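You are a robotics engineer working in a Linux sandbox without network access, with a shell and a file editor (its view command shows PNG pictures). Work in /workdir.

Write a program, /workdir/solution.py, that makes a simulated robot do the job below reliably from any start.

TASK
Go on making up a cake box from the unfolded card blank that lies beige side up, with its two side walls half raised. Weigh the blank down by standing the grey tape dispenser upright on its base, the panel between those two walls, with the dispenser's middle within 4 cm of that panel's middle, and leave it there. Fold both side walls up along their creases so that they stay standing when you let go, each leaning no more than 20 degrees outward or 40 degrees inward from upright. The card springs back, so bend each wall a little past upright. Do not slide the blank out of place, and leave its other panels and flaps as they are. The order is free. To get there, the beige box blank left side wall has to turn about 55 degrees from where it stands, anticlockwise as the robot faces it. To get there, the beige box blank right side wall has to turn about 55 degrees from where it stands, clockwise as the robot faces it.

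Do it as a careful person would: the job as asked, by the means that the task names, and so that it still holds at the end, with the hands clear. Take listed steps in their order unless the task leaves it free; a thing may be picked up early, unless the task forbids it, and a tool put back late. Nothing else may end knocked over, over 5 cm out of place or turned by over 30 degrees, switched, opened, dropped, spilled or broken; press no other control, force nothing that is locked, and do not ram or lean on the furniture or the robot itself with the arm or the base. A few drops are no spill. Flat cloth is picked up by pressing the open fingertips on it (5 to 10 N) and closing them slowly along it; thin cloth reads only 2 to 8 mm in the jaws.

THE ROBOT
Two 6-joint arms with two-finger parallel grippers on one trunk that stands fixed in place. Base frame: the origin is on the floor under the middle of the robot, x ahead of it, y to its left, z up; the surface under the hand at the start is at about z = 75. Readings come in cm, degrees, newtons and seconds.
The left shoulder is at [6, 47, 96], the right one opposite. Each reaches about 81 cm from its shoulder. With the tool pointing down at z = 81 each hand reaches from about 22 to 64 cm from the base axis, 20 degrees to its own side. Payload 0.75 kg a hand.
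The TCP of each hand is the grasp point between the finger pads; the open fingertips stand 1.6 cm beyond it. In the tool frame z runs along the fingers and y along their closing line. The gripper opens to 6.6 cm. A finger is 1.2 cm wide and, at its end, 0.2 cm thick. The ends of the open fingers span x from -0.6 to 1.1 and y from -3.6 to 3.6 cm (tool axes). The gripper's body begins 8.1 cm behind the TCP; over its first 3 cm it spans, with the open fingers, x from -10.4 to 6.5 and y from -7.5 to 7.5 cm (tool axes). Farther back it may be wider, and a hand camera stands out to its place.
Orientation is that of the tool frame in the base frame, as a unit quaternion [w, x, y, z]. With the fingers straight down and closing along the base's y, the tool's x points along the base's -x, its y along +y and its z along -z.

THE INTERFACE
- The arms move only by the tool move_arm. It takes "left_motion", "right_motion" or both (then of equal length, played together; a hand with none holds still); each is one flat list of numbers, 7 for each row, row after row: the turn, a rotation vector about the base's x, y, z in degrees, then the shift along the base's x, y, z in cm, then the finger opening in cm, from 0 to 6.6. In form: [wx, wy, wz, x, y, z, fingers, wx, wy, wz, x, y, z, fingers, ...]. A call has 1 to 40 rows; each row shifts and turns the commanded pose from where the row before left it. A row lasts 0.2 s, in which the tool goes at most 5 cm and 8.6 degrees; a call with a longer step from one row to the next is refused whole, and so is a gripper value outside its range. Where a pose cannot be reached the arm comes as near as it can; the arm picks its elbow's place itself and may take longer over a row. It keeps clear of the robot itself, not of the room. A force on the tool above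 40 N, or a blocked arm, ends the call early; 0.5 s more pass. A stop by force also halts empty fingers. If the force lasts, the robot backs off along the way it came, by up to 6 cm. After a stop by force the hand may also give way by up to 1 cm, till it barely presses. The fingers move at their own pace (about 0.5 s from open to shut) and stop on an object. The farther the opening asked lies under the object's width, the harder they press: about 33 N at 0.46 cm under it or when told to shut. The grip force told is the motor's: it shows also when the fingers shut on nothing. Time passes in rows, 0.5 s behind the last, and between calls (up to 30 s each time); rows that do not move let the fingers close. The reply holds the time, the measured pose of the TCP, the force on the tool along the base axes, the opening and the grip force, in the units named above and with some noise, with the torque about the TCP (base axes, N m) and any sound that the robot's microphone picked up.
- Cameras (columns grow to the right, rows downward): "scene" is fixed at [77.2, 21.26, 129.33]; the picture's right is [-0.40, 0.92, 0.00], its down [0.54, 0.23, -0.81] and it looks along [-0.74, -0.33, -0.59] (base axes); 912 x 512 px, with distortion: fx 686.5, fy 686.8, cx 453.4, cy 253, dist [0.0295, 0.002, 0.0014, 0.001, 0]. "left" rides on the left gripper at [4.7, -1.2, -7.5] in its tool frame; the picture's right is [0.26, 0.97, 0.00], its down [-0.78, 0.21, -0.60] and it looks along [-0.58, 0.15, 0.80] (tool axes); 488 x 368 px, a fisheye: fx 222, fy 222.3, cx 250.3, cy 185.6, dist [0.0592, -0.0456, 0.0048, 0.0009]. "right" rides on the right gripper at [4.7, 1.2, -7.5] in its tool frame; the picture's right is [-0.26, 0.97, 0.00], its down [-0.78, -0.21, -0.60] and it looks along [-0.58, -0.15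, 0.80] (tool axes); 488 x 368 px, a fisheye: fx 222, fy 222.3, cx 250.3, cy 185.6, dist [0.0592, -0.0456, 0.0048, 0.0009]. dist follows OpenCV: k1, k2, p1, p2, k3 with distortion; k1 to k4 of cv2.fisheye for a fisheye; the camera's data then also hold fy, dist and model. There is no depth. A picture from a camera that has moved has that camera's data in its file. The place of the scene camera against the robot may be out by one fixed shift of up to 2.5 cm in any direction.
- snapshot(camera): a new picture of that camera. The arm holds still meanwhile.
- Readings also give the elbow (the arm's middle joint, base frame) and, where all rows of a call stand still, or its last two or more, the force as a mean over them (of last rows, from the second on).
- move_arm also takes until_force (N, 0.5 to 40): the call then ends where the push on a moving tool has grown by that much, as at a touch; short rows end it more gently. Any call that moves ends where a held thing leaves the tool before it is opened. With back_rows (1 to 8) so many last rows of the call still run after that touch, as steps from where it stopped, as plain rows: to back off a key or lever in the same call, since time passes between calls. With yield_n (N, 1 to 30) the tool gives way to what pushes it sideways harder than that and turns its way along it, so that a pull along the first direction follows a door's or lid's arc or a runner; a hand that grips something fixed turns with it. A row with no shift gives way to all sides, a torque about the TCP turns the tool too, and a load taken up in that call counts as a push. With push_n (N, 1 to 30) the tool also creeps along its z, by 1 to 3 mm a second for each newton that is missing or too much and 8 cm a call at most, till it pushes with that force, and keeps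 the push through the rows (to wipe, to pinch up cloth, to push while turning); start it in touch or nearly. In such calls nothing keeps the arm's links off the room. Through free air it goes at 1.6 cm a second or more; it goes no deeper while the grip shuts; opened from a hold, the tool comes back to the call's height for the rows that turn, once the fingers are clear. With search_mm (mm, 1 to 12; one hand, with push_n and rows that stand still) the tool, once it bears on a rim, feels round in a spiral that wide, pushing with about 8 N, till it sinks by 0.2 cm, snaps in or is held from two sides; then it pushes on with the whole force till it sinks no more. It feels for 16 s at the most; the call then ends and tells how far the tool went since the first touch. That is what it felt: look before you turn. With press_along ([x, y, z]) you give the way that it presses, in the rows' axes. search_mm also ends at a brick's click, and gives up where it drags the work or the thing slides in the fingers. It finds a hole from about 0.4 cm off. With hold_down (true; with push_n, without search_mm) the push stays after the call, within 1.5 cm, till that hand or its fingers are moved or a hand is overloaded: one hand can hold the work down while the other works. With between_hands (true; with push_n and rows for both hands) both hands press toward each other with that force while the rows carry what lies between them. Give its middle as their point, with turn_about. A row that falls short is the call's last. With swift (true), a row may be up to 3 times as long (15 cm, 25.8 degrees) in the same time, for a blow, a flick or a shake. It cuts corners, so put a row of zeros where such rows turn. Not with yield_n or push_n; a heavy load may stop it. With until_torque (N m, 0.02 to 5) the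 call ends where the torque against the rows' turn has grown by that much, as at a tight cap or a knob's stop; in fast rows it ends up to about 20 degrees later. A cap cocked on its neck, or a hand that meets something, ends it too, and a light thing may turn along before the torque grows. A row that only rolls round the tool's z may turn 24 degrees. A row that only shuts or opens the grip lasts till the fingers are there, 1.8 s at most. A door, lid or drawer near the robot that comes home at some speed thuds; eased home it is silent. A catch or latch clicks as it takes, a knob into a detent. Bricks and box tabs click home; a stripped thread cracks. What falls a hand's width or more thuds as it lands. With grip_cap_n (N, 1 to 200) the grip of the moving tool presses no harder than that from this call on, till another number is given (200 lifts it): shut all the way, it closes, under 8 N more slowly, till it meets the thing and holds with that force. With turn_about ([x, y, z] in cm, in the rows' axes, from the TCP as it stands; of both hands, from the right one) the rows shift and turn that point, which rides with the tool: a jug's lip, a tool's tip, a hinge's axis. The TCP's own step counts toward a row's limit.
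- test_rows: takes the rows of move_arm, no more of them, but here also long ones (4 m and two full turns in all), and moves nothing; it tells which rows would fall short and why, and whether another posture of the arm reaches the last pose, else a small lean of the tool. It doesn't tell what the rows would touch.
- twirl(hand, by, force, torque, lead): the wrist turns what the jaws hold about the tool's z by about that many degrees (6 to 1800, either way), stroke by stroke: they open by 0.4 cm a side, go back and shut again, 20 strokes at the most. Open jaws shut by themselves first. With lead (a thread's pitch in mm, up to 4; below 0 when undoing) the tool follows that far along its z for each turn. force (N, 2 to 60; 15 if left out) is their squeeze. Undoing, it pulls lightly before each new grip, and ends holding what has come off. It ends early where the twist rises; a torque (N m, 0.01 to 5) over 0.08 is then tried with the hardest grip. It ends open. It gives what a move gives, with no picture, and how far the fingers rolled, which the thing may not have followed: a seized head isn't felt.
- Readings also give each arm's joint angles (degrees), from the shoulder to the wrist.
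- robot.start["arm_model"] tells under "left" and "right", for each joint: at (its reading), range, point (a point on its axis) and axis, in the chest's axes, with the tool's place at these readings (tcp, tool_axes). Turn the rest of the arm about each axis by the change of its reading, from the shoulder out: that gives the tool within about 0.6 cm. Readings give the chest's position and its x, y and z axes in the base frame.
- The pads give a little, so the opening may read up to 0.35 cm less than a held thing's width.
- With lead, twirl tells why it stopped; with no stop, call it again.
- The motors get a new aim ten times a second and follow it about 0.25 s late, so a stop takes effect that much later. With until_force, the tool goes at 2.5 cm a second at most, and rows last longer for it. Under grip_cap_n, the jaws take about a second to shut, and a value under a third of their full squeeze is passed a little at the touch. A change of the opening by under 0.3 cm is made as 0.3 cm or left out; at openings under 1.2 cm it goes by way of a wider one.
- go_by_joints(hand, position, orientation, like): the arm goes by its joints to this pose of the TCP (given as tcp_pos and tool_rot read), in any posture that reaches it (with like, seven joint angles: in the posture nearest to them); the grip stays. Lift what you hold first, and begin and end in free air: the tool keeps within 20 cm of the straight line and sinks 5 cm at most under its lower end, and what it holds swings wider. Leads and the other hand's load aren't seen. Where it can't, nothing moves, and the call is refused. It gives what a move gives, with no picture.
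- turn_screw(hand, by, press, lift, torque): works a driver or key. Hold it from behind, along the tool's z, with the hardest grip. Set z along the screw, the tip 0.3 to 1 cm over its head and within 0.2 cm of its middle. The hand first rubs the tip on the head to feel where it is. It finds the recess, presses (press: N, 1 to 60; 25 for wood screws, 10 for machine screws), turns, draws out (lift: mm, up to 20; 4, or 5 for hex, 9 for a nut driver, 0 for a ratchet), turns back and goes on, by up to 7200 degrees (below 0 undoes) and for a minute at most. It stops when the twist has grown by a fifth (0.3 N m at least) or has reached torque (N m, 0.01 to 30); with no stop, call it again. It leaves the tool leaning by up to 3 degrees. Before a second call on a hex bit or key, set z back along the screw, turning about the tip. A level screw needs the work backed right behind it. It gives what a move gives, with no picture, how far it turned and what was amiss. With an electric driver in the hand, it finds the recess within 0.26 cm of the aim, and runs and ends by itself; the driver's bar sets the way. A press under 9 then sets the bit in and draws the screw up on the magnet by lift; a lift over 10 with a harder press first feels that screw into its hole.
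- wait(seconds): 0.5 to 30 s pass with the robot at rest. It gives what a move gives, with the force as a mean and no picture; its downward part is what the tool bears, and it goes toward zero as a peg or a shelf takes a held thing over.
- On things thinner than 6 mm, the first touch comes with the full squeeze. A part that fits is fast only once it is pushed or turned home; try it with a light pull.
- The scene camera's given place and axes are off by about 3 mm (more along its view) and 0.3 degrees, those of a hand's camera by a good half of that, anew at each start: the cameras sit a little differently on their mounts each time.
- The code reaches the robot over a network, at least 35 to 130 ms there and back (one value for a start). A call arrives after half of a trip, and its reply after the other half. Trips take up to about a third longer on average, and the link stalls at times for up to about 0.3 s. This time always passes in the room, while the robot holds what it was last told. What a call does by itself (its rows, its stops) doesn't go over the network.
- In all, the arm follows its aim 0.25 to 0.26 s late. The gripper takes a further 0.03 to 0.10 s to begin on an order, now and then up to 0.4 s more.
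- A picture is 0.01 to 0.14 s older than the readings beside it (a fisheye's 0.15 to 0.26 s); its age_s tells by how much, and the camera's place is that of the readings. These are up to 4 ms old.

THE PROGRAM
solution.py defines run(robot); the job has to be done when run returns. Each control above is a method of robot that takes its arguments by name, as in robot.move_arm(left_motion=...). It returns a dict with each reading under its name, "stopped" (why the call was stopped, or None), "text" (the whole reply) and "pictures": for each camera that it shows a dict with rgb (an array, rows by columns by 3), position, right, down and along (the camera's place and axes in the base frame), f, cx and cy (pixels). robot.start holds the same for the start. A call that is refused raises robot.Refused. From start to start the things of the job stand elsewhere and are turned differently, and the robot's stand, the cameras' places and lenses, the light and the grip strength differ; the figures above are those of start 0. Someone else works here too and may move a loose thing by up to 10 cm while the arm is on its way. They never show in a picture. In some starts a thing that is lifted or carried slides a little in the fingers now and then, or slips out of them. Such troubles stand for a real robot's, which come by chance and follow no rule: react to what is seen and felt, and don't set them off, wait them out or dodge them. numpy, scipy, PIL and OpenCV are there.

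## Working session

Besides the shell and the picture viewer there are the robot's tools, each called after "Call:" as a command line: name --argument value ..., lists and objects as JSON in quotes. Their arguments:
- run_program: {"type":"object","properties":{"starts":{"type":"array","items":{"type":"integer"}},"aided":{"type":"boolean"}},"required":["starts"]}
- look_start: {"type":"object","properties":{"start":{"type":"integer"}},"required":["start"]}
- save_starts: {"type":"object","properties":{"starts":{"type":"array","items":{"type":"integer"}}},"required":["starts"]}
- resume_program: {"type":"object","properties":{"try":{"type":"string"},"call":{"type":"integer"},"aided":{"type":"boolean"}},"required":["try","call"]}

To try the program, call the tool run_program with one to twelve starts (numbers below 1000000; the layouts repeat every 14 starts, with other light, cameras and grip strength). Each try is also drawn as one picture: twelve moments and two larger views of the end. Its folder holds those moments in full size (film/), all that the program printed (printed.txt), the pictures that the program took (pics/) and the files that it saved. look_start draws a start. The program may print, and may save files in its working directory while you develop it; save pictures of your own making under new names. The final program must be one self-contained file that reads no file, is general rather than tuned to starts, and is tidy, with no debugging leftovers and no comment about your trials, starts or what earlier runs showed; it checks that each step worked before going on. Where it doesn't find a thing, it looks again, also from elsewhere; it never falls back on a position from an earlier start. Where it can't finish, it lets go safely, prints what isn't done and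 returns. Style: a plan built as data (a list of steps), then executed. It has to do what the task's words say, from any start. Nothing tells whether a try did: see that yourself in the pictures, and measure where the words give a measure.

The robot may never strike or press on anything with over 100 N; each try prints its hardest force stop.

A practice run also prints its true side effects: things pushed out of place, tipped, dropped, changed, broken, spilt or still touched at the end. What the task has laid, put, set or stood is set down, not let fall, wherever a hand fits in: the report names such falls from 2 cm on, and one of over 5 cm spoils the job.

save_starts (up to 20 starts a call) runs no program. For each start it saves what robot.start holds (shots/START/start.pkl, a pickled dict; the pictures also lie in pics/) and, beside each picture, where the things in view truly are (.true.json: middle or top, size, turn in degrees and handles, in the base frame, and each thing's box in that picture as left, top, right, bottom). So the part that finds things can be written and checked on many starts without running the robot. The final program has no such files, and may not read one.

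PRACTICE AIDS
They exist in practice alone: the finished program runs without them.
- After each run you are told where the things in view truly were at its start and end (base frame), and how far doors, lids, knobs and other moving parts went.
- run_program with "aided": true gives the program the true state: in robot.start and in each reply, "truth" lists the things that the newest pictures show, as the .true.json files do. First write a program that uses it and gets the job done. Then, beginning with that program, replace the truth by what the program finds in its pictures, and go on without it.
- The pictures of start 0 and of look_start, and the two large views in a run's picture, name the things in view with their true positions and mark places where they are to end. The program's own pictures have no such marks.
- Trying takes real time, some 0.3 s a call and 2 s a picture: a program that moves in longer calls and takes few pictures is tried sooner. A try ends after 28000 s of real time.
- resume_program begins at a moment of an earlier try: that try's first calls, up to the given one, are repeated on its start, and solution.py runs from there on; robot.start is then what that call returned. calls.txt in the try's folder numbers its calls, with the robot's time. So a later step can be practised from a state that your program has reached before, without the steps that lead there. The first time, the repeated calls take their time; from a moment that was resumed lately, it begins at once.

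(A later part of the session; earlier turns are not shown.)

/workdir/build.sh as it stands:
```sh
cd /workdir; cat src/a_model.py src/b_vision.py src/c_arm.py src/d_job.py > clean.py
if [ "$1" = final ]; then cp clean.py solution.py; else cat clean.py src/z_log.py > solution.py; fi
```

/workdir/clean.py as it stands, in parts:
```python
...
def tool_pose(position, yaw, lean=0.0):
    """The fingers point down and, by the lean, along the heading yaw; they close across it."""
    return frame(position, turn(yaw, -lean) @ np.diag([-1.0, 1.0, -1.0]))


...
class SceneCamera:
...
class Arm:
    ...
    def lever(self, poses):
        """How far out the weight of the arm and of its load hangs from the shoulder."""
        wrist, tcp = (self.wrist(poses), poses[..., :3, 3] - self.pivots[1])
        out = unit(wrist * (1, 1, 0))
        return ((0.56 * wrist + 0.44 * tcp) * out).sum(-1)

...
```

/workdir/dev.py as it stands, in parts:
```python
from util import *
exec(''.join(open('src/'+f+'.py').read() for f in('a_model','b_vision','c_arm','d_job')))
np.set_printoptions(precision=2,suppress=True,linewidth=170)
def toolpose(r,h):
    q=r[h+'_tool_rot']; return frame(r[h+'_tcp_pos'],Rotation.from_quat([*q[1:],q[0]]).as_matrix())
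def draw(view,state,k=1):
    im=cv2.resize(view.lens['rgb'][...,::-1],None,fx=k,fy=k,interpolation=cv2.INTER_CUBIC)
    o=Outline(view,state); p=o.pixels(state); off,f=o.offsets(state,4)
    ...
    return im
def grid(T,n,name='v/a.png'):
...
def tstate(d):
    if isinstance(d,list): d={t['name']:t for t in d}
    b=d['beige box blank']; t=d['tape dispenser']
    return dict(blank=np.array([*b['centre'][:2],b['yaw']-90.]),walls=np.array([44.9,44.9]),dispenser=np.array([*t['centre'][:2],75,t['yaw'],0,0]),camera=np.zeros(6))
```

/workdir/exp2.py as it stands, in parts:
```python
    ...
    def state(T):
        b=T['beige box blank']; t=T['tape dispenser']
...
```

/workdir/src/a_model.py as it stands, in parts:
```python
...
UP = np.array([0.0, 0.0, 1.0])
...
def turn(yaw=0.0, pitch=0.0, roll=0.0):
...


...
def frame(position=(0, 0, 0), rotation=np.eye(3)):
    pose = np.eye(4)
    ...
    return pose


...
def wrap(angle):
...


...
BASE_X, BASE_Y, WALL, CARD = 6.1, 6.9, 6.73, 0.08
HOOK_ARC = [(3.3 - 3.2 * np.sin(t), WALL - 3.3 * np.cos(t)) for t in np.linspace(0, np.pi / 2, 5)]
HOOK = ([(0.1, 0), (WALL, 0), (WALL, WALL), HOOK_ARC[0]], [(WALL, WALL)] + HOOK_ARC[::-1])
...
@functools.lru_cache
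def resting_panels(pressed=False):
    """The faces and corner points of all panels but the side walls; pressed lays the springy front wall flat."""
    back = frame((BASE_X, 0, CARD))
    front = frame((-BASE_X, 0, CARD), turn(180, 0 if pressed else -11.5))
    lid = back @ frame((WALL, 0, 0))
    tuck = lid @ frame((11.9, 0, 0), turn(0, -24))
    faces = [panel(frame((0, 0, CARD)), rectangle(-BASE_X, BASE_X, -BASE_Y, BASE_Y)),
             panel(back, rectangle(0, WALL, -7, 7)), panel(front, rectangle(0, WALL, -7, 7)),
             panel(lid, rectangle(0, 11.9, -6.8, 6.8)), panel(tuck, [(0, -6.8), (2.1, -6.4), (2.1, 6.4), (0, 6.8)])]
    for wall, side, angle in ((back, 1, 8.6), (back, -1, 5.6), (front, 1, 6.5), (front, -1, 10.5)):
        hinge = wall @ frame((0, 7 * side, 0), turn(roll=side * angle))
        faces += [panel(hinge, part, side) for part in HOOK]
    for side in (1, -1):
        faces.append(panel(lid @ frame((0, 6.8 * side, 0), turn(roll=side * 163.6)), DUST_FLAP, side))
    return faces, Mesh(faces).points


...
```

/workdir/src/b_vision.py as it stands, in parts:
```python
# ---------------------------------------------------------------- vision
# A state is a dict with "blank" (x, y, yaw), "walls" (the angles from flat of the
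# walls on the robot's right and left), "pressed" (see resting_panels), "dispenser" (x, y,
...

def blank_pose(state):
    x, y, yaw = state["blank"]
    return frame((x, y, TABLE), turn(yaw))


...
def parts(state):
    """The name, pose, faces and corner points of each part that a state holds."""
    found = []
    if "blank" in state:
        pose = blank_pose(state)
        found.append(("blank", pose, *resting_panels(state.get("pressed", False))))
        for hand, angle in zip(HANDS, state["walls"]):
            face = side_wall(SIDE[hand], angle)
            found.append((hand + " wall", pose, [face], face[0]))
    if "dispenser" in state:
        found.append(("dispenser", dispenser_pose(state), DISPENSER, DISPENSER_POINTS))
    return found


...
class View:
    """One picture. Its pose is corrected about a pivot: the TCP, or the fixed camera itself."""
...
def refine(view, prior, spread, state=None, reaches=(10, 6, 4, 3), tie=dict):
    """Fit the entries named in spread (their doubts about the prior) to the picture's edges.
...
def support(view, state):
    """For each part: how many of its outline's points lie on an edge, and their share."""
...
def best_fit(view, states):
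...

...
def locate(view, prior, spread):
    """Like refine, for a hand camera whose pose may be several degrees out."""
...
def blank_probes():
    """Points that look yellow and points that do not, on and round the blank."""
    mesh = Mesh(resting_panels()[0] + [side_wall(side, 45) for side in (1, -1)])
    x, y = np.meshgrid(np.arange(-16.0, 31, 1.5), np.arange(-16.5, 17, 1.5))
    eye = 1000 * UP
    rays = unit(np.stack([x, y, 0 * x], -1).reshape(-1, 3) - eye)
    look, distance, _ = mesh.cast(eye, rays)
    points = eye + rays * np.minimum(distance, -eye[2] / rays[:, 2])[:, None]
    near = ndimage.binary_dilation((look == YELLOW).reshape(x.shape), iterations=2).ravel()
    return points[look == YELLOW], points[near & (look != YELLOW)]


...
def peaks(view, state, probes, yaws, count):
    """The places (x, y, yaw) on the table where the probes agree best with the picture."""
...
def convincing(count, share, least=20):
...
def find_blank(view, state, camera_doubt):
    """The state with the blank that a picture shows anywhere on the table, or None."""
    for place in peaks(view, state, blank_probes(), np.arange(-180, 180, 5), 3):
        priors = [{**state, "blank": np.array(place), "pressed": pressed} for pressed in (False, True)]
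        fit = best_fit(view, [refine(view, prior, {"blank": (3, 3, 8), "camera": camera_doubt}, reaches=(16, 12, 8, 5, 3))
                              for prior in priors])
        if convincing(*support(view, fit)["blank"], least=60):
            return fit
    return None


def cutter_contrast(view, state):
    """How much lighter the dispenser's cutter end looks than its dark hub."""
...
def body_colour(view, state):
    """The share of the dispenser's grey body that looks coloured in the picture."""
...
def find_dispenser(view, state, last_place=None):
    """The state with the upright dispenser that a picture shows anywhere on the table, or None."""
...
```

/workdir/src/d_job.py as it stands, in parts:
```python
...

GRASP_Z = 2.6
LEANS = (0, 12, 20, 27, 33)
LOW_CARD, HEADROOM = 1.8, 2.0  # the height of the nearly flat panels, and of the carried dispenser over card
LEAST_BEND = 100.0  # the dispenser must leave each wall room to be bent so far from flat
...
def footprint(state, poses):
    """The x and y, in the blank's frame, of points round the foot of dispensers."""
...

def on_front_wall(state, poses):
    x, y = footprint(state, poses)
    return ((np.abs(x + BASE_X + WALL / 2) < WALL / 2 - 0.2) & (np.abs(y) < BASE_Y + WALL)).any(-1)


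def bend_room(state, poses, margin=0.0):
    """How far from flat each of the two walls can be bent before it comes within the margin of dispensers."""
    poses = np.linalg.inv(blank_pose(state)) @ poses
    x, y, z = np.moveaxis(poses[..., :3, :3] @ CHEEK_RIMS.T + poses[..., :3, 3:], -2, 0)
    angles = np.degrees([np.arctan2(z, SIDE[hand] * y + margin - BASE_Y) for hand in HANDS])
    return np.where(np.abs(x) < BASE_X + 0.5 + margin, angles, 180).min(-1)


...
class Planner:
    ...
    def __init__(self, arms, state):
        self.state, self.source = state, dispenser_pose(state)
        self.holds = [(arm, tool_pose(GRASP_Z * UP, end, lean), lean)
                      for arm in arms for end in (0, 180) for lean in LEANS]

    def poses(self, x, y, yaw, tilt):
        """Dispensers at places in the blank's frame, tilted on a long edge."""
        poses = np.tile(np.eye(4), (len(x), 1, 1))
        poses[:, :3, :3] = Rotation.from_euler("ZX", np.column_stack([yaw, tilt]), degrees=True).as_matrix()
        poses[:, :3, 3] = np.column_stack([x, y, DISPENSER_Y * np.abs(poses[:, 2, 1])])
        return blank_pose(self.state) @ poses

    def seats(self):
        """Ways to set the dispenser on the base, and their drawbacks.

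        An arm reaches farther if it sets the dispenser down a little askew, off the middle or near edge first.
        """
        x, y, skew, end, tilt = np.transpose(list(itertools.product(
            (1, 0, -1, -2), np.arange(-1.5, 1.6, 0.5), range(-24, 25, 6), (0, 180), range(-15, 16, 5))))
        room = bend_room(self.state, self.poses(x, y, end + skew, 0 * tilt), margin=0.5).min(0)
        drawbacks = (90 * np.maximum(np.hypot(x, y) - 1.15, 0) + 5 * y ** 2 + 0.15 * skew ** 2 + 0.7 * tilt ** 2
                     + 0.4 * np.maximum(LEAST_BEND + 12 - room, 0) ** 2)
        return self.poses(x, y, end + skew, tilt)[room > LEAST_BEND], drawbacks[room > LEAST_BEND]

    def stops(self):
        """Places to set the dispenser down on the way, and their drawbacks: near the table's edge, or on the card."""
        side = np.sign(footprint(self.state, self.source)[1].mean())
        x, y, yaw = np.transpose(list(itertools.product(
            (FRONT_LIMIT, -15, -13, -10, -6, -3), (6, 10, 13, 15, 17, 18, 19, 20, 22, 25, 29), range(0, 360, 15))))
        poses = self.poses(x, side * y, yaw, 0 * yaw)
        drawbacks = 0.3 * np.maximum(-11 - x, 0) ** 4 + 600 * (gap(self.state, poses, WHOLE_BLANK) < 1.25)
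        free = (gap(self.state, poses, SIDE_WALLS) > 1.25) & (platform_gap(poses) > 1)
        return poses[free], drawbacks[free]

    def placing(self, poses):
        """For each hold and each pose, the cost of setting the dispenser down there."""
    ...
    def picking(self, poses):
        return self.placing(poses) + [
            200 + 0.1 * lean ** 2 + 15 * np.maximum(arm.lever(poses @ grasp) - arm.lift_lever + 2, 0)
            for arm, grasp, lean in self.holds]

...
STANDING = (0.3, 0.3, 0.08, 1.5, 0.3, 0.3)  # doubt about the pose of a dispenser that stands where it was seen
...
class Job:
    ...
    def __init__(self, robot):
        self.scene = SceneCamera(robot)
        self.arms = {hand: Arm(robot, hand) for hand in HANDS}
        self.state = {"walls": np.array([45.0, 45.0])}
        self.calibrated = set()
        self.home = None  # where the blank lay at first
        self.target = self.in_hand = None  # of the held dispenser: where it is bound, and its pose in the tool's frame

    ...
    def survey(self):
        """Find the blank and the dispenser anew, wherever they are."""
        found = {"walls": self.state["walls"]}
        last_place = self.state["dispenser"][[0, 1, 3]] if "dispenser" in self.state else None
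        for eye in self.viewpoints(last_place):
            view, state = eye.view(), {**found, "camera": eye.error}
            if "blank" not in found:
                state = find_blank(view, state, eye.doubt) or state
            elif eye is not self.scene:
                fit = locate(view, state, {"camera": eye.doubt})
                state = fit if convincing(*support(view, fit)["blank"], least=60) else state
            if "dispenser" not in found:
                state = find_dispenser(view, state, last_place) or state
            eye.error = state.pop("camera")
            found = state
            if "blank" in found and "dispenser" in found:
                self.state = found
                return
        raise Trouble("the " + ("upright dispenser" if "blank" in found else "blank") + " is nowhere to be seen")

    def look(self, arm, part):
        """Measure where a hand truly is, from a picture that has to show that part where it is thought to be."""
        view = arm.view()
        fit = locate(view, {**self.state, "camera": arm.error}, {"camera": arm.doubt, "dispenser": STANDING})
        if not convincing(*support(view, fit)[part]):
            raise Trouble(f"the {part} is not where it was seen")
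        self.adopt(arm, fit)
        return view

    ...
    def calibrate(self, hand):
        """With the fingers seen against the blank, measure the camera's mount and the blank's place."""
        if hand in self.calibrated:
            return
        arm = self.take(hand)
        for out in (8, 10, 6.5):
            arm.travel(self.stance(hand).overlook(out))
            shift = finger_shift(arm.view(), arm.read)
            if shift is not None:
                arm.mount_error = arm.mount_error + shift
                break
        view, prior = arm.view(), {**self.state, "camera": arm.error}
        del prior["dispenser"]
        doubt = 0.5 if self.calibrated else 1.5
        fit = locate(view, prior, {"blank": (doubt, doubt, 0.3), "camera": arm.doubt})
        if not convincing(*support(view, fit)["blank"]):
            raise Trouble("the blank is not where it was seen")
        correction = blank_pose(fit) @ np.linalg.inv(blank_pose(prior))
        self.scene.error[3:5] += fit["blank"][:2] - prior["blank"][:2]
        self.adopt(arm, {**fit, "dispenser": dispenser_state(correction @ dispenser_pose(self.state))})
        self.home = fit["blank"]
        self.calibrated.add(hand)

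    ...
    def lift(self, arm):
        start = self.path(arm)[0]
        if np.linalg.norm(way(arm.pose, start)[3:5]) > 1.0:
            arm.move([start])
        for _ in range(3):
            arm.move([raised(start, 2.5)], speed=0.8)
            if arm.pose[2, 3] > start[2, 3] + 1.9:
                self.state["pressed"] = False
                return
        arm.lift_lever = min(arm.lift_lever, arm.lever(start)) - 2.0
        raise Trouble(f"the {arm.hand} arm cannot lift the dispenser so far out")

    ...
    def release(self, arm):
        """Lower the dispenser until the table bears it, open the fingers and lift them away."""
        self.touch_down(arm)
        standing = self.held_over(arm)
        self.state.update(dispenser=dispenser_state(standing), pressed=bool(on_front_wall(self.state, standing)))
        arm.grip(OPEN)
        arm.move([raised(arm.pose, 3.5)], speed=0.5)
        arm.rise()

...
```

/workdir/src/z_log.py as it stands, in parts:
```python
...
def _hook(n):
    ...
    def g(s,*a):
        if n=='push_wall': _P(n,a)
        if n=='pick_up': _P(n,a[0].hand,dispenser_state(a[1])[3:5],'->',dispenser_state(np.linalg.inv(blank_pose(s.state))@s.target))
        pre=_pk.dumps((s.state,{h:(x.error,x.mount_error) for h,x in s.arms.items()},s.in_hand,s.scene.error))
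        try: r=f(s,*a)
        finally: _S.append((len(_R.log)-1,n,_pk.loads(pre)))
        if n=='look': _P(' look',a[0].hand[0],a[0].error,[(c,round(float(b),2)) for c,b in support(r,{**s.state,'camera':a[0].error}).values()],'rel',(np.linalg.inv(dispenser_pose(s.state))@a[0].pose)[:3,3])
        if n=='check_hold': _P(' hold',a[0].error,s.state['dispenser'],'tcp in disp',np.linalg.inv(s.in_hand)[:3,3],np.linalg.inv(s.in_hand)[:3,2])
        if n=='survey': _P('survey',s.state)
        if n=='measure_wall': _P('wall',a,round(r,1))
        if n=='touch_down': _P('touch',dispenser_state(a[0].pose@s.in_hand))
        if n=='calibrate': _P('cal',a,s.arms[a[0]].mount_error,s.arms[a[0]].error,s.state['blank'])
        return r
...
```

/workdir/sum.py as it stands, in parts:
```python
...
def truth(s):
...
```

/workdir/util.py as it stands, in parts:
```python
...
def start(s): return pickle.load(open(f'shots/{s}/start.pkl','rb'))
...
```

Call:
run_program --starts '[14,15,16,19]'

```text
start 14: the program ran to its end; ended at 130 s after 68 calls; force stops 0; side effects: none; picture: runs/013_start14/film.png
truly, at the start (base frame, cm): tape dispenser middle [30.0, -15.8, 78.6], turned -12.0 degrees; beige box blank middle [33.4, 9.1, 75.0], turned 90.0 degrees; beige box blank left side wall middle [33.4, -0.2, 77.4], turned to 44.9 degrees (shut 90.0, open 0.0); beige box blank right side wall middle [33.4, 18.4, 77.4], turned to 44.9 degrees (shut 90.0, open 0.0); top green box blank tuck flap middle [49.8, 31.3, 75.8], turned to -0.1 degrees (shut 90.0, open 0.0); green box blank tuck flap middle [49.8, 31.3, 75.7], turned to -0.1 degrees (shut 90.0, open 0.0); green box blank tuck flap middle [50.1, 32.6, 75.6], turned to -0.0 degrees (shut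 90.0, open 0.0); green box blank tuck flap middle [49.5, 31.9, 75.4], turned to 0.0 degrees (shut 90.0, open 0.0); green box blank tuck flap middle [49.6, 32.1, 75.3], turned to 0.0 degrees (shut 90.0, open 0.0); green box blank tuck flap middle [50.2, 34.6, 75.2], turned to 0.0 degrees (shut 90.0, open 0.0); top green box blank lid middle [56.8, 31.4, 75.8], turned to 0.0 degrees (shut 90.0, open 0.0); green box blank lid middle [57.1, 32.5, 75.6], turned to 0.0 degrees (shut 90.0, open 0.0); green box blank lid middle [57.2, 34.2, 75.2], turned to 0.0 degrees (shut 90.0, open 0.0); beige box blank right back hook flap middle [43.4, 19.5, 75.6], turned to 8.6 degrees (shut 90.0, open 0.0); top green box blank right dust flap middle [56.7, 40.3, 75.8], turned to -0.0 degrees (shut 90.0, open 0.0); green box blank right dust flap middle [56.7, 40.3, 75.7], turned to -0.0 degrees (shut 90.0, open 0.0)
truly, at the end (base frame, cm): tape dispenser middle [32.6, 8.4, 78.7], turned -169.0 degrees; beige box blank middle [33.6, 9.1, 75.0], turned 91.0 degrees; beige box blank left side wall middle [33.6, 2.4, 78.4], turned to 94.0 degrees (shut 90.0, open 0.0); beige box blank right side wall middle [33.5, 15.8, 78.4], turned to 93.5 degrees (shut 90.0, open 0.0); order card middle [45.0, -40.0, 75.0], turned -88.0 degrees; ink pad middle [44.9, -55.5, 75.7], turned -90.0 degrees; green box blank tuck flap middle [50.2, 34.6, 75.2], turned to 0.0 degrees (shut 90.0, open 0.0); green box blank tuck flap middle [50.2, 34.5, 75.0], turned to 0.0 degrees (shut 90.0, open 0.0); green box blank tuck flap middle [50.2, 34.3, 75.1], turned to 0.0 degrees (shut 90.0, open 0.0); green box blank tuck flap middle [49.5, 31.9, 75.4], turned to 0.0 degrees (shut 90.0, open 0.0); green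 box blank tuck flap middle [50.1, 32.6, 75.6], turned to -0.0 degrees (shut 90.0, open 0.0); green box blank tuck flap middle [49.6, 32.2, 75.4], turned to 0.0 degrees (shut 90.0, open 0.0); green box blank tuck flap middle [50.1, 32.6, 75.5], turned to -0.0 degrees (shut 90.0, open 0.0); green box blank tuck flap middle [49.6, 32.1, 75.3], turned to 0.0 degrees (shut 90.0, open 0.0); top green box blank tuck flap middle [49.8, 31.3, 75.8], turned to -0.1 degrees (shut 90.0, open 0.0); green box blank tuck flap middle [49.8, 31.3, 75.7], turned to -0.1 degrees (shut 90.0, open 0.0)
truly, parts that move: beige box blank left side wall turns from 90 (shut) to 0 (open) degrees: 44.9 at the start, 44.4 to 110.8 on the way, 94 at the end; beige box blank right side wall turns from 90 (shut) to 0 (open) degrees: 44.9 at the start, 44.6 to 110.3 on the way, 93.5 at the end; top green box blank tuck flap turns from 90 (shut) to 0 (open) degrees: -0.1 at the start, -0.1 to -0.1 on the way, -0.1 at the end; green box blank tuck flap turns from 90 (shut) to 0 (open) degrees: -0.1 at the start, -0.1 to -0.1 on the way, -0.1 at the end; green box blank tuck flap turns from 90 (shut) to 0 (open) degrees: -0 at the start, -0 to -0 on the way, -0 at the end; green box blank tuck flap turns from 90 (shut) to 0 (open) degrees: 0 at the start, 0 to 0 on the way, 0 at the end; green box blank tuck flap turns from 90 (shut) to 0 (open) degrees: 0 at the start, 0 to 0 on the way, 0 at the end; green box blank tuck flap turns from 90 (shut) to 0 (open) degrees: 0 at the start, 0 to 0 on the way, 0 at the end
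Done: the dispenser stands on the base and both side walls are up.

start 15: the program ran to its end; ended at 175 s after 98 calls; force stops 0; side effects: none; picture: runs/013_start15/film.png
truly, at the start (base frame, cm): tape dispenser middle [35.1, -17.0, 78.6], turned -175.0 degrees; beige box blank middle [38.1, 18.1, 75.0], turned 90.0 degrees; beige box blank left side wall middle [38.1, 8.8, 77.4], turned to 44.9 degrees (shut 90.0, open 0.0); beige box blank right side wall middle [38.1, 27.4, 77.4], turned to 44.9 degrees (shut 90.0, open 0.0); beige box blank left front hook flap middle [28.2, 7.7, 76.2], turned to 6.5 degrees (shut 90.0, open 0.0); beige box blank right front hook flap middle [28.3, 28.5, 76.4], turned to 10.5 degrees (shut 90.0, open 0.0); beige box blank right back hook flap middle [48.1, 28.5, 75.6], turned to 8.6 degrees (shut 90.0, open 0.0); beige box blank front wall middle [28.7, 18.1, 75.7], turned to 11.5 degrees (shut 90.0, open 0.0); beige box blank back wall middle [47.5, 18.1, 75.0], turned to -0.0 degrees (shut 90.0, open 0.0); beige box blank left back hook flap middle [48.1, 7.7, 75.4], turned to 5.6 degrees (shut 90.0, open 0.0); beige box blank right dust flap middle [56.9, 22.8, 75.7], turned to 163.6 degrees (shut 90.0, open 0.0); top green box blank tuck flap middle [54.8, 41.3, 75.8], turned to -0.1 degrees (shut 90.0, open 0.0); green box blank tuck flap middle [54.5, 42.0, 75.4], turned to 0.0 degrees (shut 90.0, open 0.0); green box blank tuck flap middle [55.1, 42.6, 75.6], turned to -0.0 degrees (shut 90.0, open 0.0); beige box blank lid middle [56.9, 18.1, 75.0], turned to -0.0 degrees (shut 90.0, open 0.0); green box blank tuck flap middle [55.2, 44.6, 75.2], turned to 0.0 degrees (shut 90.0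, open 0.0)
truly, at the end (base frame, cm): tape dispenser middle [39.4, 18.0, 78.7], turned 0.0 degrees; beige box blank middle [38.2, 18.0, 75.0], turned 90.0 degrees; beige box blank left side wall middle [38.2, 11.4, 78.4], turned to 94.3 degrees (shut 90.0, open 0.0); beige box blank right side wall middle [38.2, 24.6, 78.4], turned to 95.7 degrees (shut 90.0, open 0.0); beige box blank right front hook flap middle [28.3, 28.4, 76.2], turned to 10.7 degrees (shut 90.0, open 0.0); ink pad middle [49.9, -45.5, 75.7], turned -90.0 degrees; beige box blank right back hook flap middle [48.3, 28.4, 75.6], turned to 8.7 degrees (shut 90.0, open 0.0); green box blank tuck flap middle [54.5, 42.0, 75.4], turned to 0.0 degrees (shut 90.0, open 0.0); green box blank tuck flap middle [54.6, 42.2, 75.4], turned to 0.0 degrees (shut 90.0, open 0.0); top green box blank tuck flap middle [54.8, 41.3, 75.8], turned to -0.1 degrees (shut 90.0, open 0.0); green box blank tuck flap middle [54.6, 42.1, 75.3], turned to 0.0 degrees (shut 90.0, open 0.0); green box blank tuck flap middle [54.8, 41.3, 75.7], turned to -0.1 degrees (shut 90.0, open 0.0); green box blank tuck flap middle [55.1, 42.6, 75.6], turned to -0.0 degrees (shut 90.0, open 0.0); green box blank tuck flap middle [55.1, 42.6, 75.5], turned to -0.0 degrees (shut 90.0, open 0.0); green box blank tuck flap middle [55.2, 44.6, 75.2], turned to 0.0 degrees (shut 90.0, open 0.0); beige box blank front wall middle [28.8, 18.1, 75.5], turned to 8.0 degrees (shut 90.0, open 0.0)
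truly, parts that move: beige box blank left side wall turns from 90 (shut) to 0 (open) degrees: 44.9 at the start, 44.8 to 110.8 on the way, 94.3 at the end; beige box blank right side wall turns from 90 (shut) to 0 (open) degrees: 44.9 at the start, 44.7 to 112.5 on the way, 95.7 at the end; beige box blank left front hook flap turns from 90 (shut) to 0 (open) degrees: 6.5 at the start, 6.5 to 6.8 on the way, 6.7 at the end; beige box blank right front hook flap turns from 90 (shut) to 0 (open) degrees: 10.5 at the start, 10.5 to 10.8 on the way, 10.7 at the end; beige box blank right back hook flap turns from 90 (shut) to 0 (open) degrees: 8.6 at the start, 8.6 to 8.7 on the way, 8.7 at the end; beige box blank front wall turns from 90 (shut) to 0 (open) degrees: 11.5 at the start, 4.2 to 11.5 on the way, 8 at the end; beige box blank back wall turns from 90 (shut) to 0 (open) degrees: -0 at the start, -0 to -0 on the way, -0 at the end; beige box blank left back hook flap turns from 90 (shut) to 0 (open) degrees: 5.6 at the start, 5.6 to 5.7 on the way, 5.7 at the end
Done: the dispenser stands on the base and both side walls are up.

start 16: the program ran to its end; ended at 123 s after 62 calls; force stops 0; side effects: none; picture: runs/013_start16/film.png
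truly, at the start (base frame, cm): tape dispenser middle [36.4, -17.2, 78.6], turned -156.0 degrees; beige box blank middle [38.9, 9.3, 75.0], turned 90.0 degrees; beige box blank left side wall middle [38.9, 0.0, 77.4], turned to 44.9 degrees (shut 90.0, open 0.0); beige box blank right side wall middle [38.9, 18.6, 77.4], turned to 44.9 degrees (shut 90.0, open 0.0); beige box blank left front hook flap middle [29.0, -1.1, 76.2], turned to 6.5 degrees (shut 90.0, open 0.0); beige box blank left back hook flap middle [48.9, -1.1, 75.4], turned to 5.6 degrees (shut 90.0, open 0.0); beige box blank right front hook flap middle [29.1, 19.7, 76.4], turned to 10.5 degrees (shut 90.0, open 0.0); beige box blank right back hook flap middle [48.9, 19.7, 75.6], turned to 8.6 degrees (shut 90.0, open 0.0); order card middle [50.0, -35.0, 75.0], turned -88.0 degrees; beige box blank front wall middle [29.5, 9.3, 75.7], turned to 11.5 degrees (shut 90.0, open 0.0); beige box blank back wall middle [48.3, 9.3, 75.0], turned to -0.0 degrees (shut 90.0, open 0.0); top green box blank tuck flap middle [54.8, 36.3, 75.8], turned to -0.1 degrees (shut 90.0, open 0.0); green box blank tuck flap middle [54.5, 37.0, 75.4], turned to 0.0 degrees (shut 90.0, open 0.0); green box blank tuck flap middle [55.2, 39.6, 75.2], turned to 0.0 degrees (shut 90.0, open 0.0); beige box blank lid middle [57.7, 9.3, 75.0], turned to 0.0 degrees (shut 90.0, open 0.0); desk fan vanes middle [74.3, -9.0, 101.5], turned to -0.0 degrees (shut 0.0, open 180.0)
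truly, at the end (base frame, cm): tape dispenser middle [38.0, 8.3, 78.7], turned -167.0 degrees; beige box blank middle [39.2, 9.3, 75.0], turned 90.0 degrees; beige box blank left side wall middle [39.1, 2.6, 78.4], turned to 95.2 degrees (shut 90.0, open 0.0); beige box blank right side wall middle [39.2, 16.0, 78.4], turned to 93.1 degrees (shut 90.0, open 0.0); ink pad middle [49.9, -50.5, 75.7], turned -90.0 degrees; beige box blank right front hook flap middle [29.1, 19.7, 75.7], turned to 10.7 degrees (shut 90.0, open 0.0); order card middle [50.0, -35.0, 75.0], turned -88.0 degrees; green box blank tuck flap middle [54.5, 37.0, 75.4], turned to 0.0 degrees (shut 90.0, open 0.0); green box blank tuck flap middle [54.6, 37.1, 75.3], turned to 0.0 degrees (shut 90.0, open 0.0); top green box blank tuck flap middle [54.8, 36.3, 75.8], turned to -0.1 degrees (shut 90.0, open 0.0); green box blank tuck flap middle [54.8, 36.3, 75.7], turned to -0.1 degrees (shut 90.0, open 0.0); ink pad lid middle [57.1, -50.5, 75.2], turned to 180.0 degrees (shut 0.0, open 180.0); marker pen middle [53.0, -62.0, 75.9], turned -2.0 degrees; beige box blank right back hook flap middle [49.2, 19.6, 75.6], turned to 8.6 degrees (shut 90.0, open 0.0); top green box blank lid middle [61.8, 36.4, 75.8], turned to 0.0 degrees (shut 90.0, open 0.0); beige box blank front wall middle [29.7, 9.3, 75.0], turned to 0.0 degrees (shut 90.0, open 0.0)
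truly, parts that move: beige box blank left side wall turns from 90 (shut) to 0 (open) degrees: 44.9 at the start, 44.5 to 111.5 on the way, 95.2 at the end; beige box blank right side wall turns from 90 (shut) to 0 (open) degrees: 44.9 at the start, 44.7 to 109.8 on the way, 93.1 at the end; beige box blank left front hook flap turns from 90 (shut) to 0 (open) degrees: 6.5 at the start, 6.5 to 6.8 on the way, 6.7 at the end; beige box blank left back hook flap turns from 90 (shut) to 0 (open) degrees: 5.6 at the start, 5.6 to 5.8 on the way, 5.7 at the end; beige box blank right front hook flap turns from 90 (shut) to 0 (open) degrees: 10.5 at the start, 10.5 to 10.7 on the way, 10.7 at the end; beige box blank right back hook flap turns from 90 (shut) to 0 (open) degrees: 8.6 at the start, 8.6 to 8.8 on the way, 8.6 at the end; beige box blank front wall turns from 90 (shut) to 0 (open) degrees: 11.5 at the start, 0 to 11.5 on the way, 0 at the end; beige box blank back wall turns from 90 (shut) to 0 (open) degrees: -0 at the start, -0 to -0 on the way, 0 at the end
Done: the dispenser stands on the base and both side walls are up.

start 19: the program ran to its end; ended at 121 s after 63 calls; force stops 0; side effects: none; picture: runs/013_start19/film.png
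truly, at the start (base frame, cm): tape dispenser middle [41.4, -32.1, 78.6], turned 163.0 degrees; beige box blank middle [45.4, 3.2, 75.0], turned 90.0 degrees; beige box blank left side wall middle [45.4, -6.1, 77.4], turned to 44.9 degrees (shut 90.0, open 0.0); beige box blank right side wall middle [45.4, 12.5, 77.4], turned to 44.9 degrees (shut 90.0, open 0.0); beige box blank right front hook flap middle [35.6, 13.6, 76.4], turned to 10.5 degrees (shut 90.0, open 0.0); beige box blank left front hook flap middle [35.5, -7.2, 76.2], turned to 6.5 degrees (shut 90.0, open 0.0); beige box blank front wall middle [36.0, 3.2, 75.7], turned to 11.5 degrees (shut 90.0, open 0.0); beige box blank left back hook flap middle [55.4, -7.2, 75.4], turned to 5.6 degrees (shut 90.0, open 0.0); beige box blank right back hook flap middle [55.4, 13.6, 75.6], turned to 8.6 degrees (shut 90.0, open 0.0); beige box blank back wall middle [54.8, 3.2, 75.0], turned to -0.0 degrees (shut 90.0, open 0.0); order card middle [55.0, -40.0, 75.0], turned -88.0 degrees; beige box blank right dust flap middle [64.2, 7.8, 75.7], turned to 163.6 degrees (shut 90.0, open 0.0); beige box blank left dust flap middle [64.2, -1.5, 75.7], turned to 163.6 degrees (shut 90.0, open 0.0); beige box blank lid middle [64.2, 3.2, 75.0], turned to 0.0 degrees (shut 90.0, open 0.0); top green box blank tuck flap middle [59.8, 31.3, 75.8], turned to -0.1 degrees (shut 90.0, open 0.0); green box blank tuck flap middle [59.5, 31.9, 75.4], turned to 0.0 degrees (shut 90.0, open 0.0)
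truly, at the end (base frame, cm): tape dispenser middle [44.6, 2.8, 78.7], turned -168.0 degrees; beige box blank middle [45.7, 3.5, 75.0], turned 90.0 degrees; beige box blank left side wall middle [45.7, -3.3, 78.4], turned to 92.2 degrees (shut 90.0, open 0.0); beige box blank right side wall middle [45.7, 10.0, 78.4], turned to 97.7 degrees (shut 90.0, open 0.0); order card middle [55.0, -40.0, 75.0], turned -88.0 degrees; ink pad middle [54.9, -55.5, 75.7], turned -90.0 degrees; beige box blank right front hook flap middle [35.6, 13.9, 75.7], turned to 10.7 degrees (shut 90.0, open 0.0); green box blank tuck flap middle [60.2, 34.6, 75.2], turned to 0.0 degrees (shut 90.0, open 0.0); green box blank tuck flap middle [59.5, 31.9, 75.4], turned to 0.0 degrees (shut 90.0, open 0.0); green box blank tuck flap middle [59.6, 32.1, 75.3], turned to 0.0 degrees (shut 90.0, open 0.0); top green box blank tuck flap middle [59.8, 31.3, 75.8], turned to -0.1 degrees (shut 90.0, open 0.0); green box blank tuck flap middle [59.8, 31.3, 75.7], turned to -0.1 degrees (shut 90.0, open 0.0); ink pad lid middle [62.1, -55.5, 75.2], turned to 180.0 degrees (shut 0.0, open 180.0); marker pen middle [58.0, -67.0, 75.9], turned -2.0 degrees; beige box blank left front hook flap middle [35.6, -6.9, 75.4], turned to 6.7 degrees (shut 90.0, open 0.0); top green box blank right dust flap middle [66.7, 40.3, 75.8], turned to -0.0 degrees (shut 90.0, open 0.0)
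truly, parts that move: beige box blank left side wall turns from 90 (shut) to 0 (open) degrees: 44.9 at the start, 44.5 to 109 on the way, 92.2 at the end; beige box blank right side wall turns from 90 (shut) to 0 (open) degrees: 44.9 at the start, 44.7 to 114.1 on the way, 97.7 at the end; beige box blank right front hook flap turns from 90 (shut) to 0 (open) degrees: 10.5 at the start, 10.4 to 10.8 on the way, 10.7 at the end; beige box blank left front hook flap turns from 90 (shut) to 0 (open) degrees: 6.5 at the start, 6.4 to 6.7 on the way, 6.7 at the end; beige box blank front wall turns from 90 (shut) to 0 (open) degrees: 11.5 at the start, 0 to 11.5 on the way, 0 at the end; beige box blank left back hook flap turns from 90 (shut) to 0 (open) degrees: 5.6 at the start, 5.6 to 5.7 on the way, 5.7 at the end; beige box blank right back hook flap turns from 90 (shut) to 0 (open) degrees: 8.6 at the start, 8.6 to 8.7 on the way, 8.7 at the end; beige box blank back wall turns from 90 (shut) to 0 (open) degrees: -0 at the start, -0 to -0 on the way, 0 at the end
Done: the dispenser stands on the base and both side walls are up.
```

```bash
cd /workdir; cp -r src src_v013; python3 - <<'E'
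p='src/a_model.py'; s=open(p).read()
s=s.replace('''def resting_panels(pressed=False):
    """The faces and corner points of all panels but the side walls; pressed lays the springy front wall flat."""''','''def resting_panels(front_angle):
    """The faces and corner points of all panels but the side walls."""''')
s=s.replace("turn(180, 0 if pressed else -11.5)","turn(180, -front_angle)")
s=s.replace('''HOOK_ARC = [''','''FRONT_ANGLE = 11.5  # how far the springy front wall stands up when nothing rests on it
HOOK_ARC = [''',1)
open(p,'w').write(s)

p='src/b_vision.py'; s=open(p).read()
a=s.index('# A state is'); b=s.index('def blank_pose')
s=s[:a]+'''# A state is a dict with "blank" (x, y, yaw), "walls" (the angles from flat of the walls
# on the robot's right and left), "front" (that of the front wall), "dispenser" (x, y, z,
# yaw, pitch, roll) and "camera" (the rotation vector and shift that correct its pose).


'''+s[b:]
s=s.replace('resting_panels(state.get("pressed", False))','resting_panels(*state["front"])')
s=s.replace('resting_panels()[0]','resting_panels(FRONT_ANGLE)[0]')
a=s.index('    for place in peaks(view, state, blank_probes()'); b=s.index('        if convincing(*support(view, fit)["blank"], least=60)')
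s=s[:a]+'''    spread = {"blank": (3, 3, 8), "front": (3,), "camera": camera_doubt}
    for place in peaks(view, state, blank_probes(), np.arange(-180, 180, 5), 3):
        priors = [{**state, "blank": np.array(place), "front": np.array([angle])} for angle in (FRONT_ANGLE, 0.0)]
        fit = best_fit(view, [refine(view, prior, spread, reaches=(16, 12, 8, 5, 3)) for prior in priors])
'''+s[b:]
open(p,'w').write(s)

p='src/d_job.py'; s=open(p).read()
a=s.index('def on_front_wall'); b=s.index('def bend_room')
s=s[:a]+'''def front_angle(state, poses):
    """The angle that standing dispensers leave the front wall at: it gives way as they overhang its crease."""
    x, y = footprint(state, poses)
    overhang = np.where((x > -BASE_X - WALL) & (np.abs(y) < BASE_Y + WALL), -BASE_X - x, 0).max(-1)
    return FRONT_ANGLE * np.clip(1 - overhang / 0.7, 0, 1)


'''+s[b:]
a=s.index('        self.holds = ['); b=s.index('    def poses(self')
s=s[:a]+'''        self.holds = [(arm, frame(GRASP_Z * UP, turn(end)) @ tool_pose((-offset, 0, 0), 0, lean),
                       200 + 0.1 * lean ** 2 + 30 * offset)
                      for arm in arms for end in (0, 180) for lean in GRASP_LEANS for offset in GRASP_OFFSETS]

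'''+s[b:]
s=s.replace('''GRASP_Z = 2.6
LEANS = (0, 12, 20, 27, 33)
''','''GRASP_Z, GRASP_LEANS, GRASP_OFFSETS = 2.6, (0, 12, 20, 27, 33), (0, 1.5)
''')
s=s.replace('''        return self.placing(poses) + [
            200 + 0.1 * lean ** 2 + 15 * np.maximum(arm.lever(poses @ grasp) - arm.lift_lever + 2, 0)
            for arm, grasp, lean in self.holds]''','''        return self.placing(poses) + [drawback + 15 * np.maximum(arm.lever(poses @ grasp) - arm.lift_lever + 2, 0)
                                      for arm, grasp, drawback in self.holds]''')
a=s.index('    def seats(self):'); b=s.index('    def stops(self):')
s=s[:a]+'''    def seats(self):
        """Ways to set the dispenser on the base, and their drawbacks.

        It is longer than the base, and should overhang the flat back wall rather than the raised front wall.
        An arm reaches farther if it sets the dispenser down a little askew, off the middle or near edge first.
        """
        x, y, skew, end, tilt = np.transpose(list(itertools.product(
            (1.5, -1.0), np.arange(-1.6, 1.7, 0.4), range(-24, 25, 6), (0, 180), range(-15, 16, 5))))
        standing = self.poses(x, y, end + skew, 0 * tilt)
        room = bend_room(self.state, standing, margin=0.5).min(0)
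        drawbacks = (350 * (front_angle(self.state, standing) == 0) + 50 * y ** 2 + 0.2 * skew ** 2 + 0.7 * tilt ** 2
                     + 0.4 * np.maximum(LEAST_BEND + 12 - room, 0) ** 2)
        return self.poses(x, y, end + skew, tilt)[room > LEAST_BEND], drawbacks[room > LEAST_BEND]

'''+s[b:]
s=s.replace('''self.state = {"walls": np.array([45.0, 45.0])}''','''self.state = {"walls": np.array([45.0, 45.0])}''')
s=s.replace('''        fit = locate(view, {**self.state, "camera": arm.error}, {"camera": arm.doubt, "dispenser": STANDING})
''','''        spread = {"camera": arm.doubt, "dispenser": STANDING, "front": (2,)}
        fit = locate(view, {**self.state, "camera": arm.error}, spread)
''')
s=s.replace('{"blank": (doubt, doubt, 0.3), "camera": arm.doubt}','{"blank": (doubt, doubt, 0.3), "front": (1,), "camera": arm.doubt}')
s=s.replace('self.state["pressed"] = False','self.state["front"] = np.array([FRONT_ANGLE])')
s=s.replace('pressed=bool(on_front_wall(self.state, standing))','front=front_angle(self.state, standing[None])')
open(p,'w').write(s)
p='dev.py'; s=open(p).read(); s=s.replace("walls=np.array([44.9,44.9]),","walls=np.array([44.9,44.9]),front=np.array([11.5]),"); open(p,'w').write(s)
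p='src/z_log.py'; s=open(p).read(); s=s.replace("@a[0].pose)[:3,3])","@a[0].pose)[:3,3],'fr',s.state['front'])"); open(p,'w').write(s)
E
grep -n "pressed" src/*.py; python3 t7.py; cat > t5.py <<'E'
from t7 import *
def f(s):
    r=start(s); v=View(r['pictures']['scene']); tr=tstate(truth(s))
    f=find_blank(v,dict(walls=np.array([45.,45]),camera=np.zeros(6)),SceneCamera.doubt)
    if f is None: return [s]+[99]*9
    g=find_dispenser(v,f); sh=f['blank']-tr['blank']
    if g is None: return [s]+[88]*9
    e=g['dispenser']-tr['dispenser']
    return [s,*sh,*(f['front']-11.5),*(e[:2]-sh[:2]),wrap(e[3]),support(v,g)['dispenser'][1],body_colour(v,g)]
if __name__=='__main__':
    R=np.array(Pool().map(f,range(40))); ok=R[:,1]<80; print('missed',R[~ok,:2].tolist()); print(R[ok].min(0),R[ok].max(0),R[ok].std(0),sep='\n')
E
python3 t5.py
```

```text
0 [33.4  9.1] r c438 L27 e180 [1.5, -0.4, -168.0, -10.0] sp 44.0 54.5 lev 41.7 h7 0.1s
1 [38.1 18.1] r c202 L0 e0 [-10.0, -18.0, 180.0, 0.0] sp 41.8 52.1 lev 41.8 h4 | l c250 L12 e180 [1.5, 0.0, 0.0, 0.0] sp 50.2 47.6 lev 50.9 h7 0.1s
2 [38.9  9.3] r c650 L20 e180 [1.5, -0.8, -168.0, -15.0] sp 34.9 55.6 lev 37.6 h7 0.1s
3 [38.1 12.2] r c713 L33 e180 [1.5, -0.4, -162.0, -15.0] sp 45.3 55.4 lev 44.6 h7 1.6s
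4 [46.8  5.1] r c574 L33 e180 [1.5, -0.4, -162.0, -10.0] sp 48.1 54.7 lev 47.0 h7 0.1s
5 [45.4  3.2] r c449 L33 e180 [1.5, -0.4, -168.0, -5.0] sp 30.0 54.1 lev 32.7 h7 0.1s
6 [43.9 16.6] r c205 L0 e0 [-13.0, -19.0, 150.0, 0.0] sp 45.6 51.1 lev 45.5 h4 | l c312 L27 e180 [1.5, 0.0, 180.0, 0.0] sp 48.0 42.9 lev 51.1 h7 0.9s
7 [40.4  3.7] r c370 L27 e180 [1.5, -0.4, -168.0, -5.0] sp 32.0 54.1 lev 33.6 h7 0.1s
8 [47.3  4.1] r c711 L20 e0 [1.5, -0.8, 6.0, 15.0] sp 36.3 56.2 lev 39.1 h7 0.1s
9 [41.7 16.5] r c242 L0 e0 [-13.0, -18.0, 165.0, 0.0] sp 51.0 50.9 lev 51.0 h4 | l c279 L20 e180 [1.5, 0.0, 180.0, 0.0] sp 49.4 43.0 lev 51.1 h7 0.5s
10 [40.5  1.4] r c312 L27 e0 [1.5, -0.0, 6.0, 5.0] sp 44.7 53.2 lev 41.7 h7 0.1s
11 [40.6 12.9] r c954 L33 e180 [1.5, -0.8, -162.0, -15.0] sp 45.2 56.8 lev 44.1 h7 8.0s
12 [41.5  6.5] r c515 L27 e0 [1.5, -0.4, 12.0, 10.0] sp 30.2 54.8 lev 33.3 h7 0.1s
13 [42.7  9.1] r c666 L33 e180 [1.5, -0.4, -162.0, -15.0] sp 46.1 54.8 lev 44.0 h7 0.7s
missed [[14.0, 88.0], [39.0, 88.0]]
[ 0.   -1.59 -1.59 -0.32 -4.96 -0.18 -0.02 -0.63  0.68  0.  ]
[38.    1.19  1.29  0.35  0.67  0.15  0.1   0.74  1.    0.03]
[11.37  0.83  0.88  0.15  1.28  0.08  0.03  0.34  0.06  0.01]
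```

```bash
cd /workdir; python3 - <<'E'
p='src/b_vision.py'; s=open(p).read()
s=s.replace('''        priors = [{**state, "blank": np.array(place), "front": np.array([angle])} for angle in (FRONT_ANGLE, 0.0)]
        fit = best_fit(view, [refine(view, prior, spread, reaches=(16, 12, 8, 5, 3)) for prior in priors])
''','''        prior = {**state, "blank": np.array(place), "front": np.array([FRONT_ANGLE])}
        starts = prior, {**prior, "front": np.zeros(1)}
        fit = best_fit(view, [refine(view, prior, spread, start, reaches=(16, 12, 8, 5, 3)) for start in starts])
''')
open(p,'w').write(s)
E
python3 t5.py; cat > t27.py <<'E'
from t7 import *
T=[]
for s in (14,39):
    r=start(s); v=View(r['pictures']['scene']); tr=tstate(truth(s))
    f=find_blank(v,dict(walls=np.array([45.,45]),camera=np.zeros(6)),SceneCamera.doubt); d=tr['dispenser'].copy(); d[:2]+=(f['blank']-tr['blank'])[:2]
    fit=refine(v,{**f,'dispenser':d},{"dispenser": (2, 2, 0.15, 12, 0.5, 0.5)}, reaches=(14, 10, 6, 4, 3))
    print(d,fit['dispenser'],support(v,fit)['dispenser'],cutter_contrast(v,fit),body_colour(v,fit)); T.append(draw(v,fit)[100:450,150:750])
grid(T,2)
E
python3 t27.py
```

```text
missed [[14.0, 88.0], [39.0, 88.0]]
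[ 0.   -1.81 -1.6  -0.33 -0.81 -0.21 -0.04 -0.62  0.68  0.  ]
[38.    1.19  1.28  0.35  0.67  0.15  0.09  0.74  1.    0.03]
[11.37  0.84  0.88  0.16  0.42  0.08  0.03  0.33  0.06  0.01]
[ 31.01 -16.33  75.   -12.     0.     0.  ] [ 30.94 -16.29  74.99 -11.86   0.08  -0.  ] (52, np.float64(0.8813559322033898)) 0.2904318627164621 0.007817091
[ 38.38 -18.37  75.   136.     0.     0.  ] [ 38.36 -18.33  75.   136.34  -0.01   0.02] (46, np.float64(0.8846153846153846)) 0.2712328843234923 0.0
```

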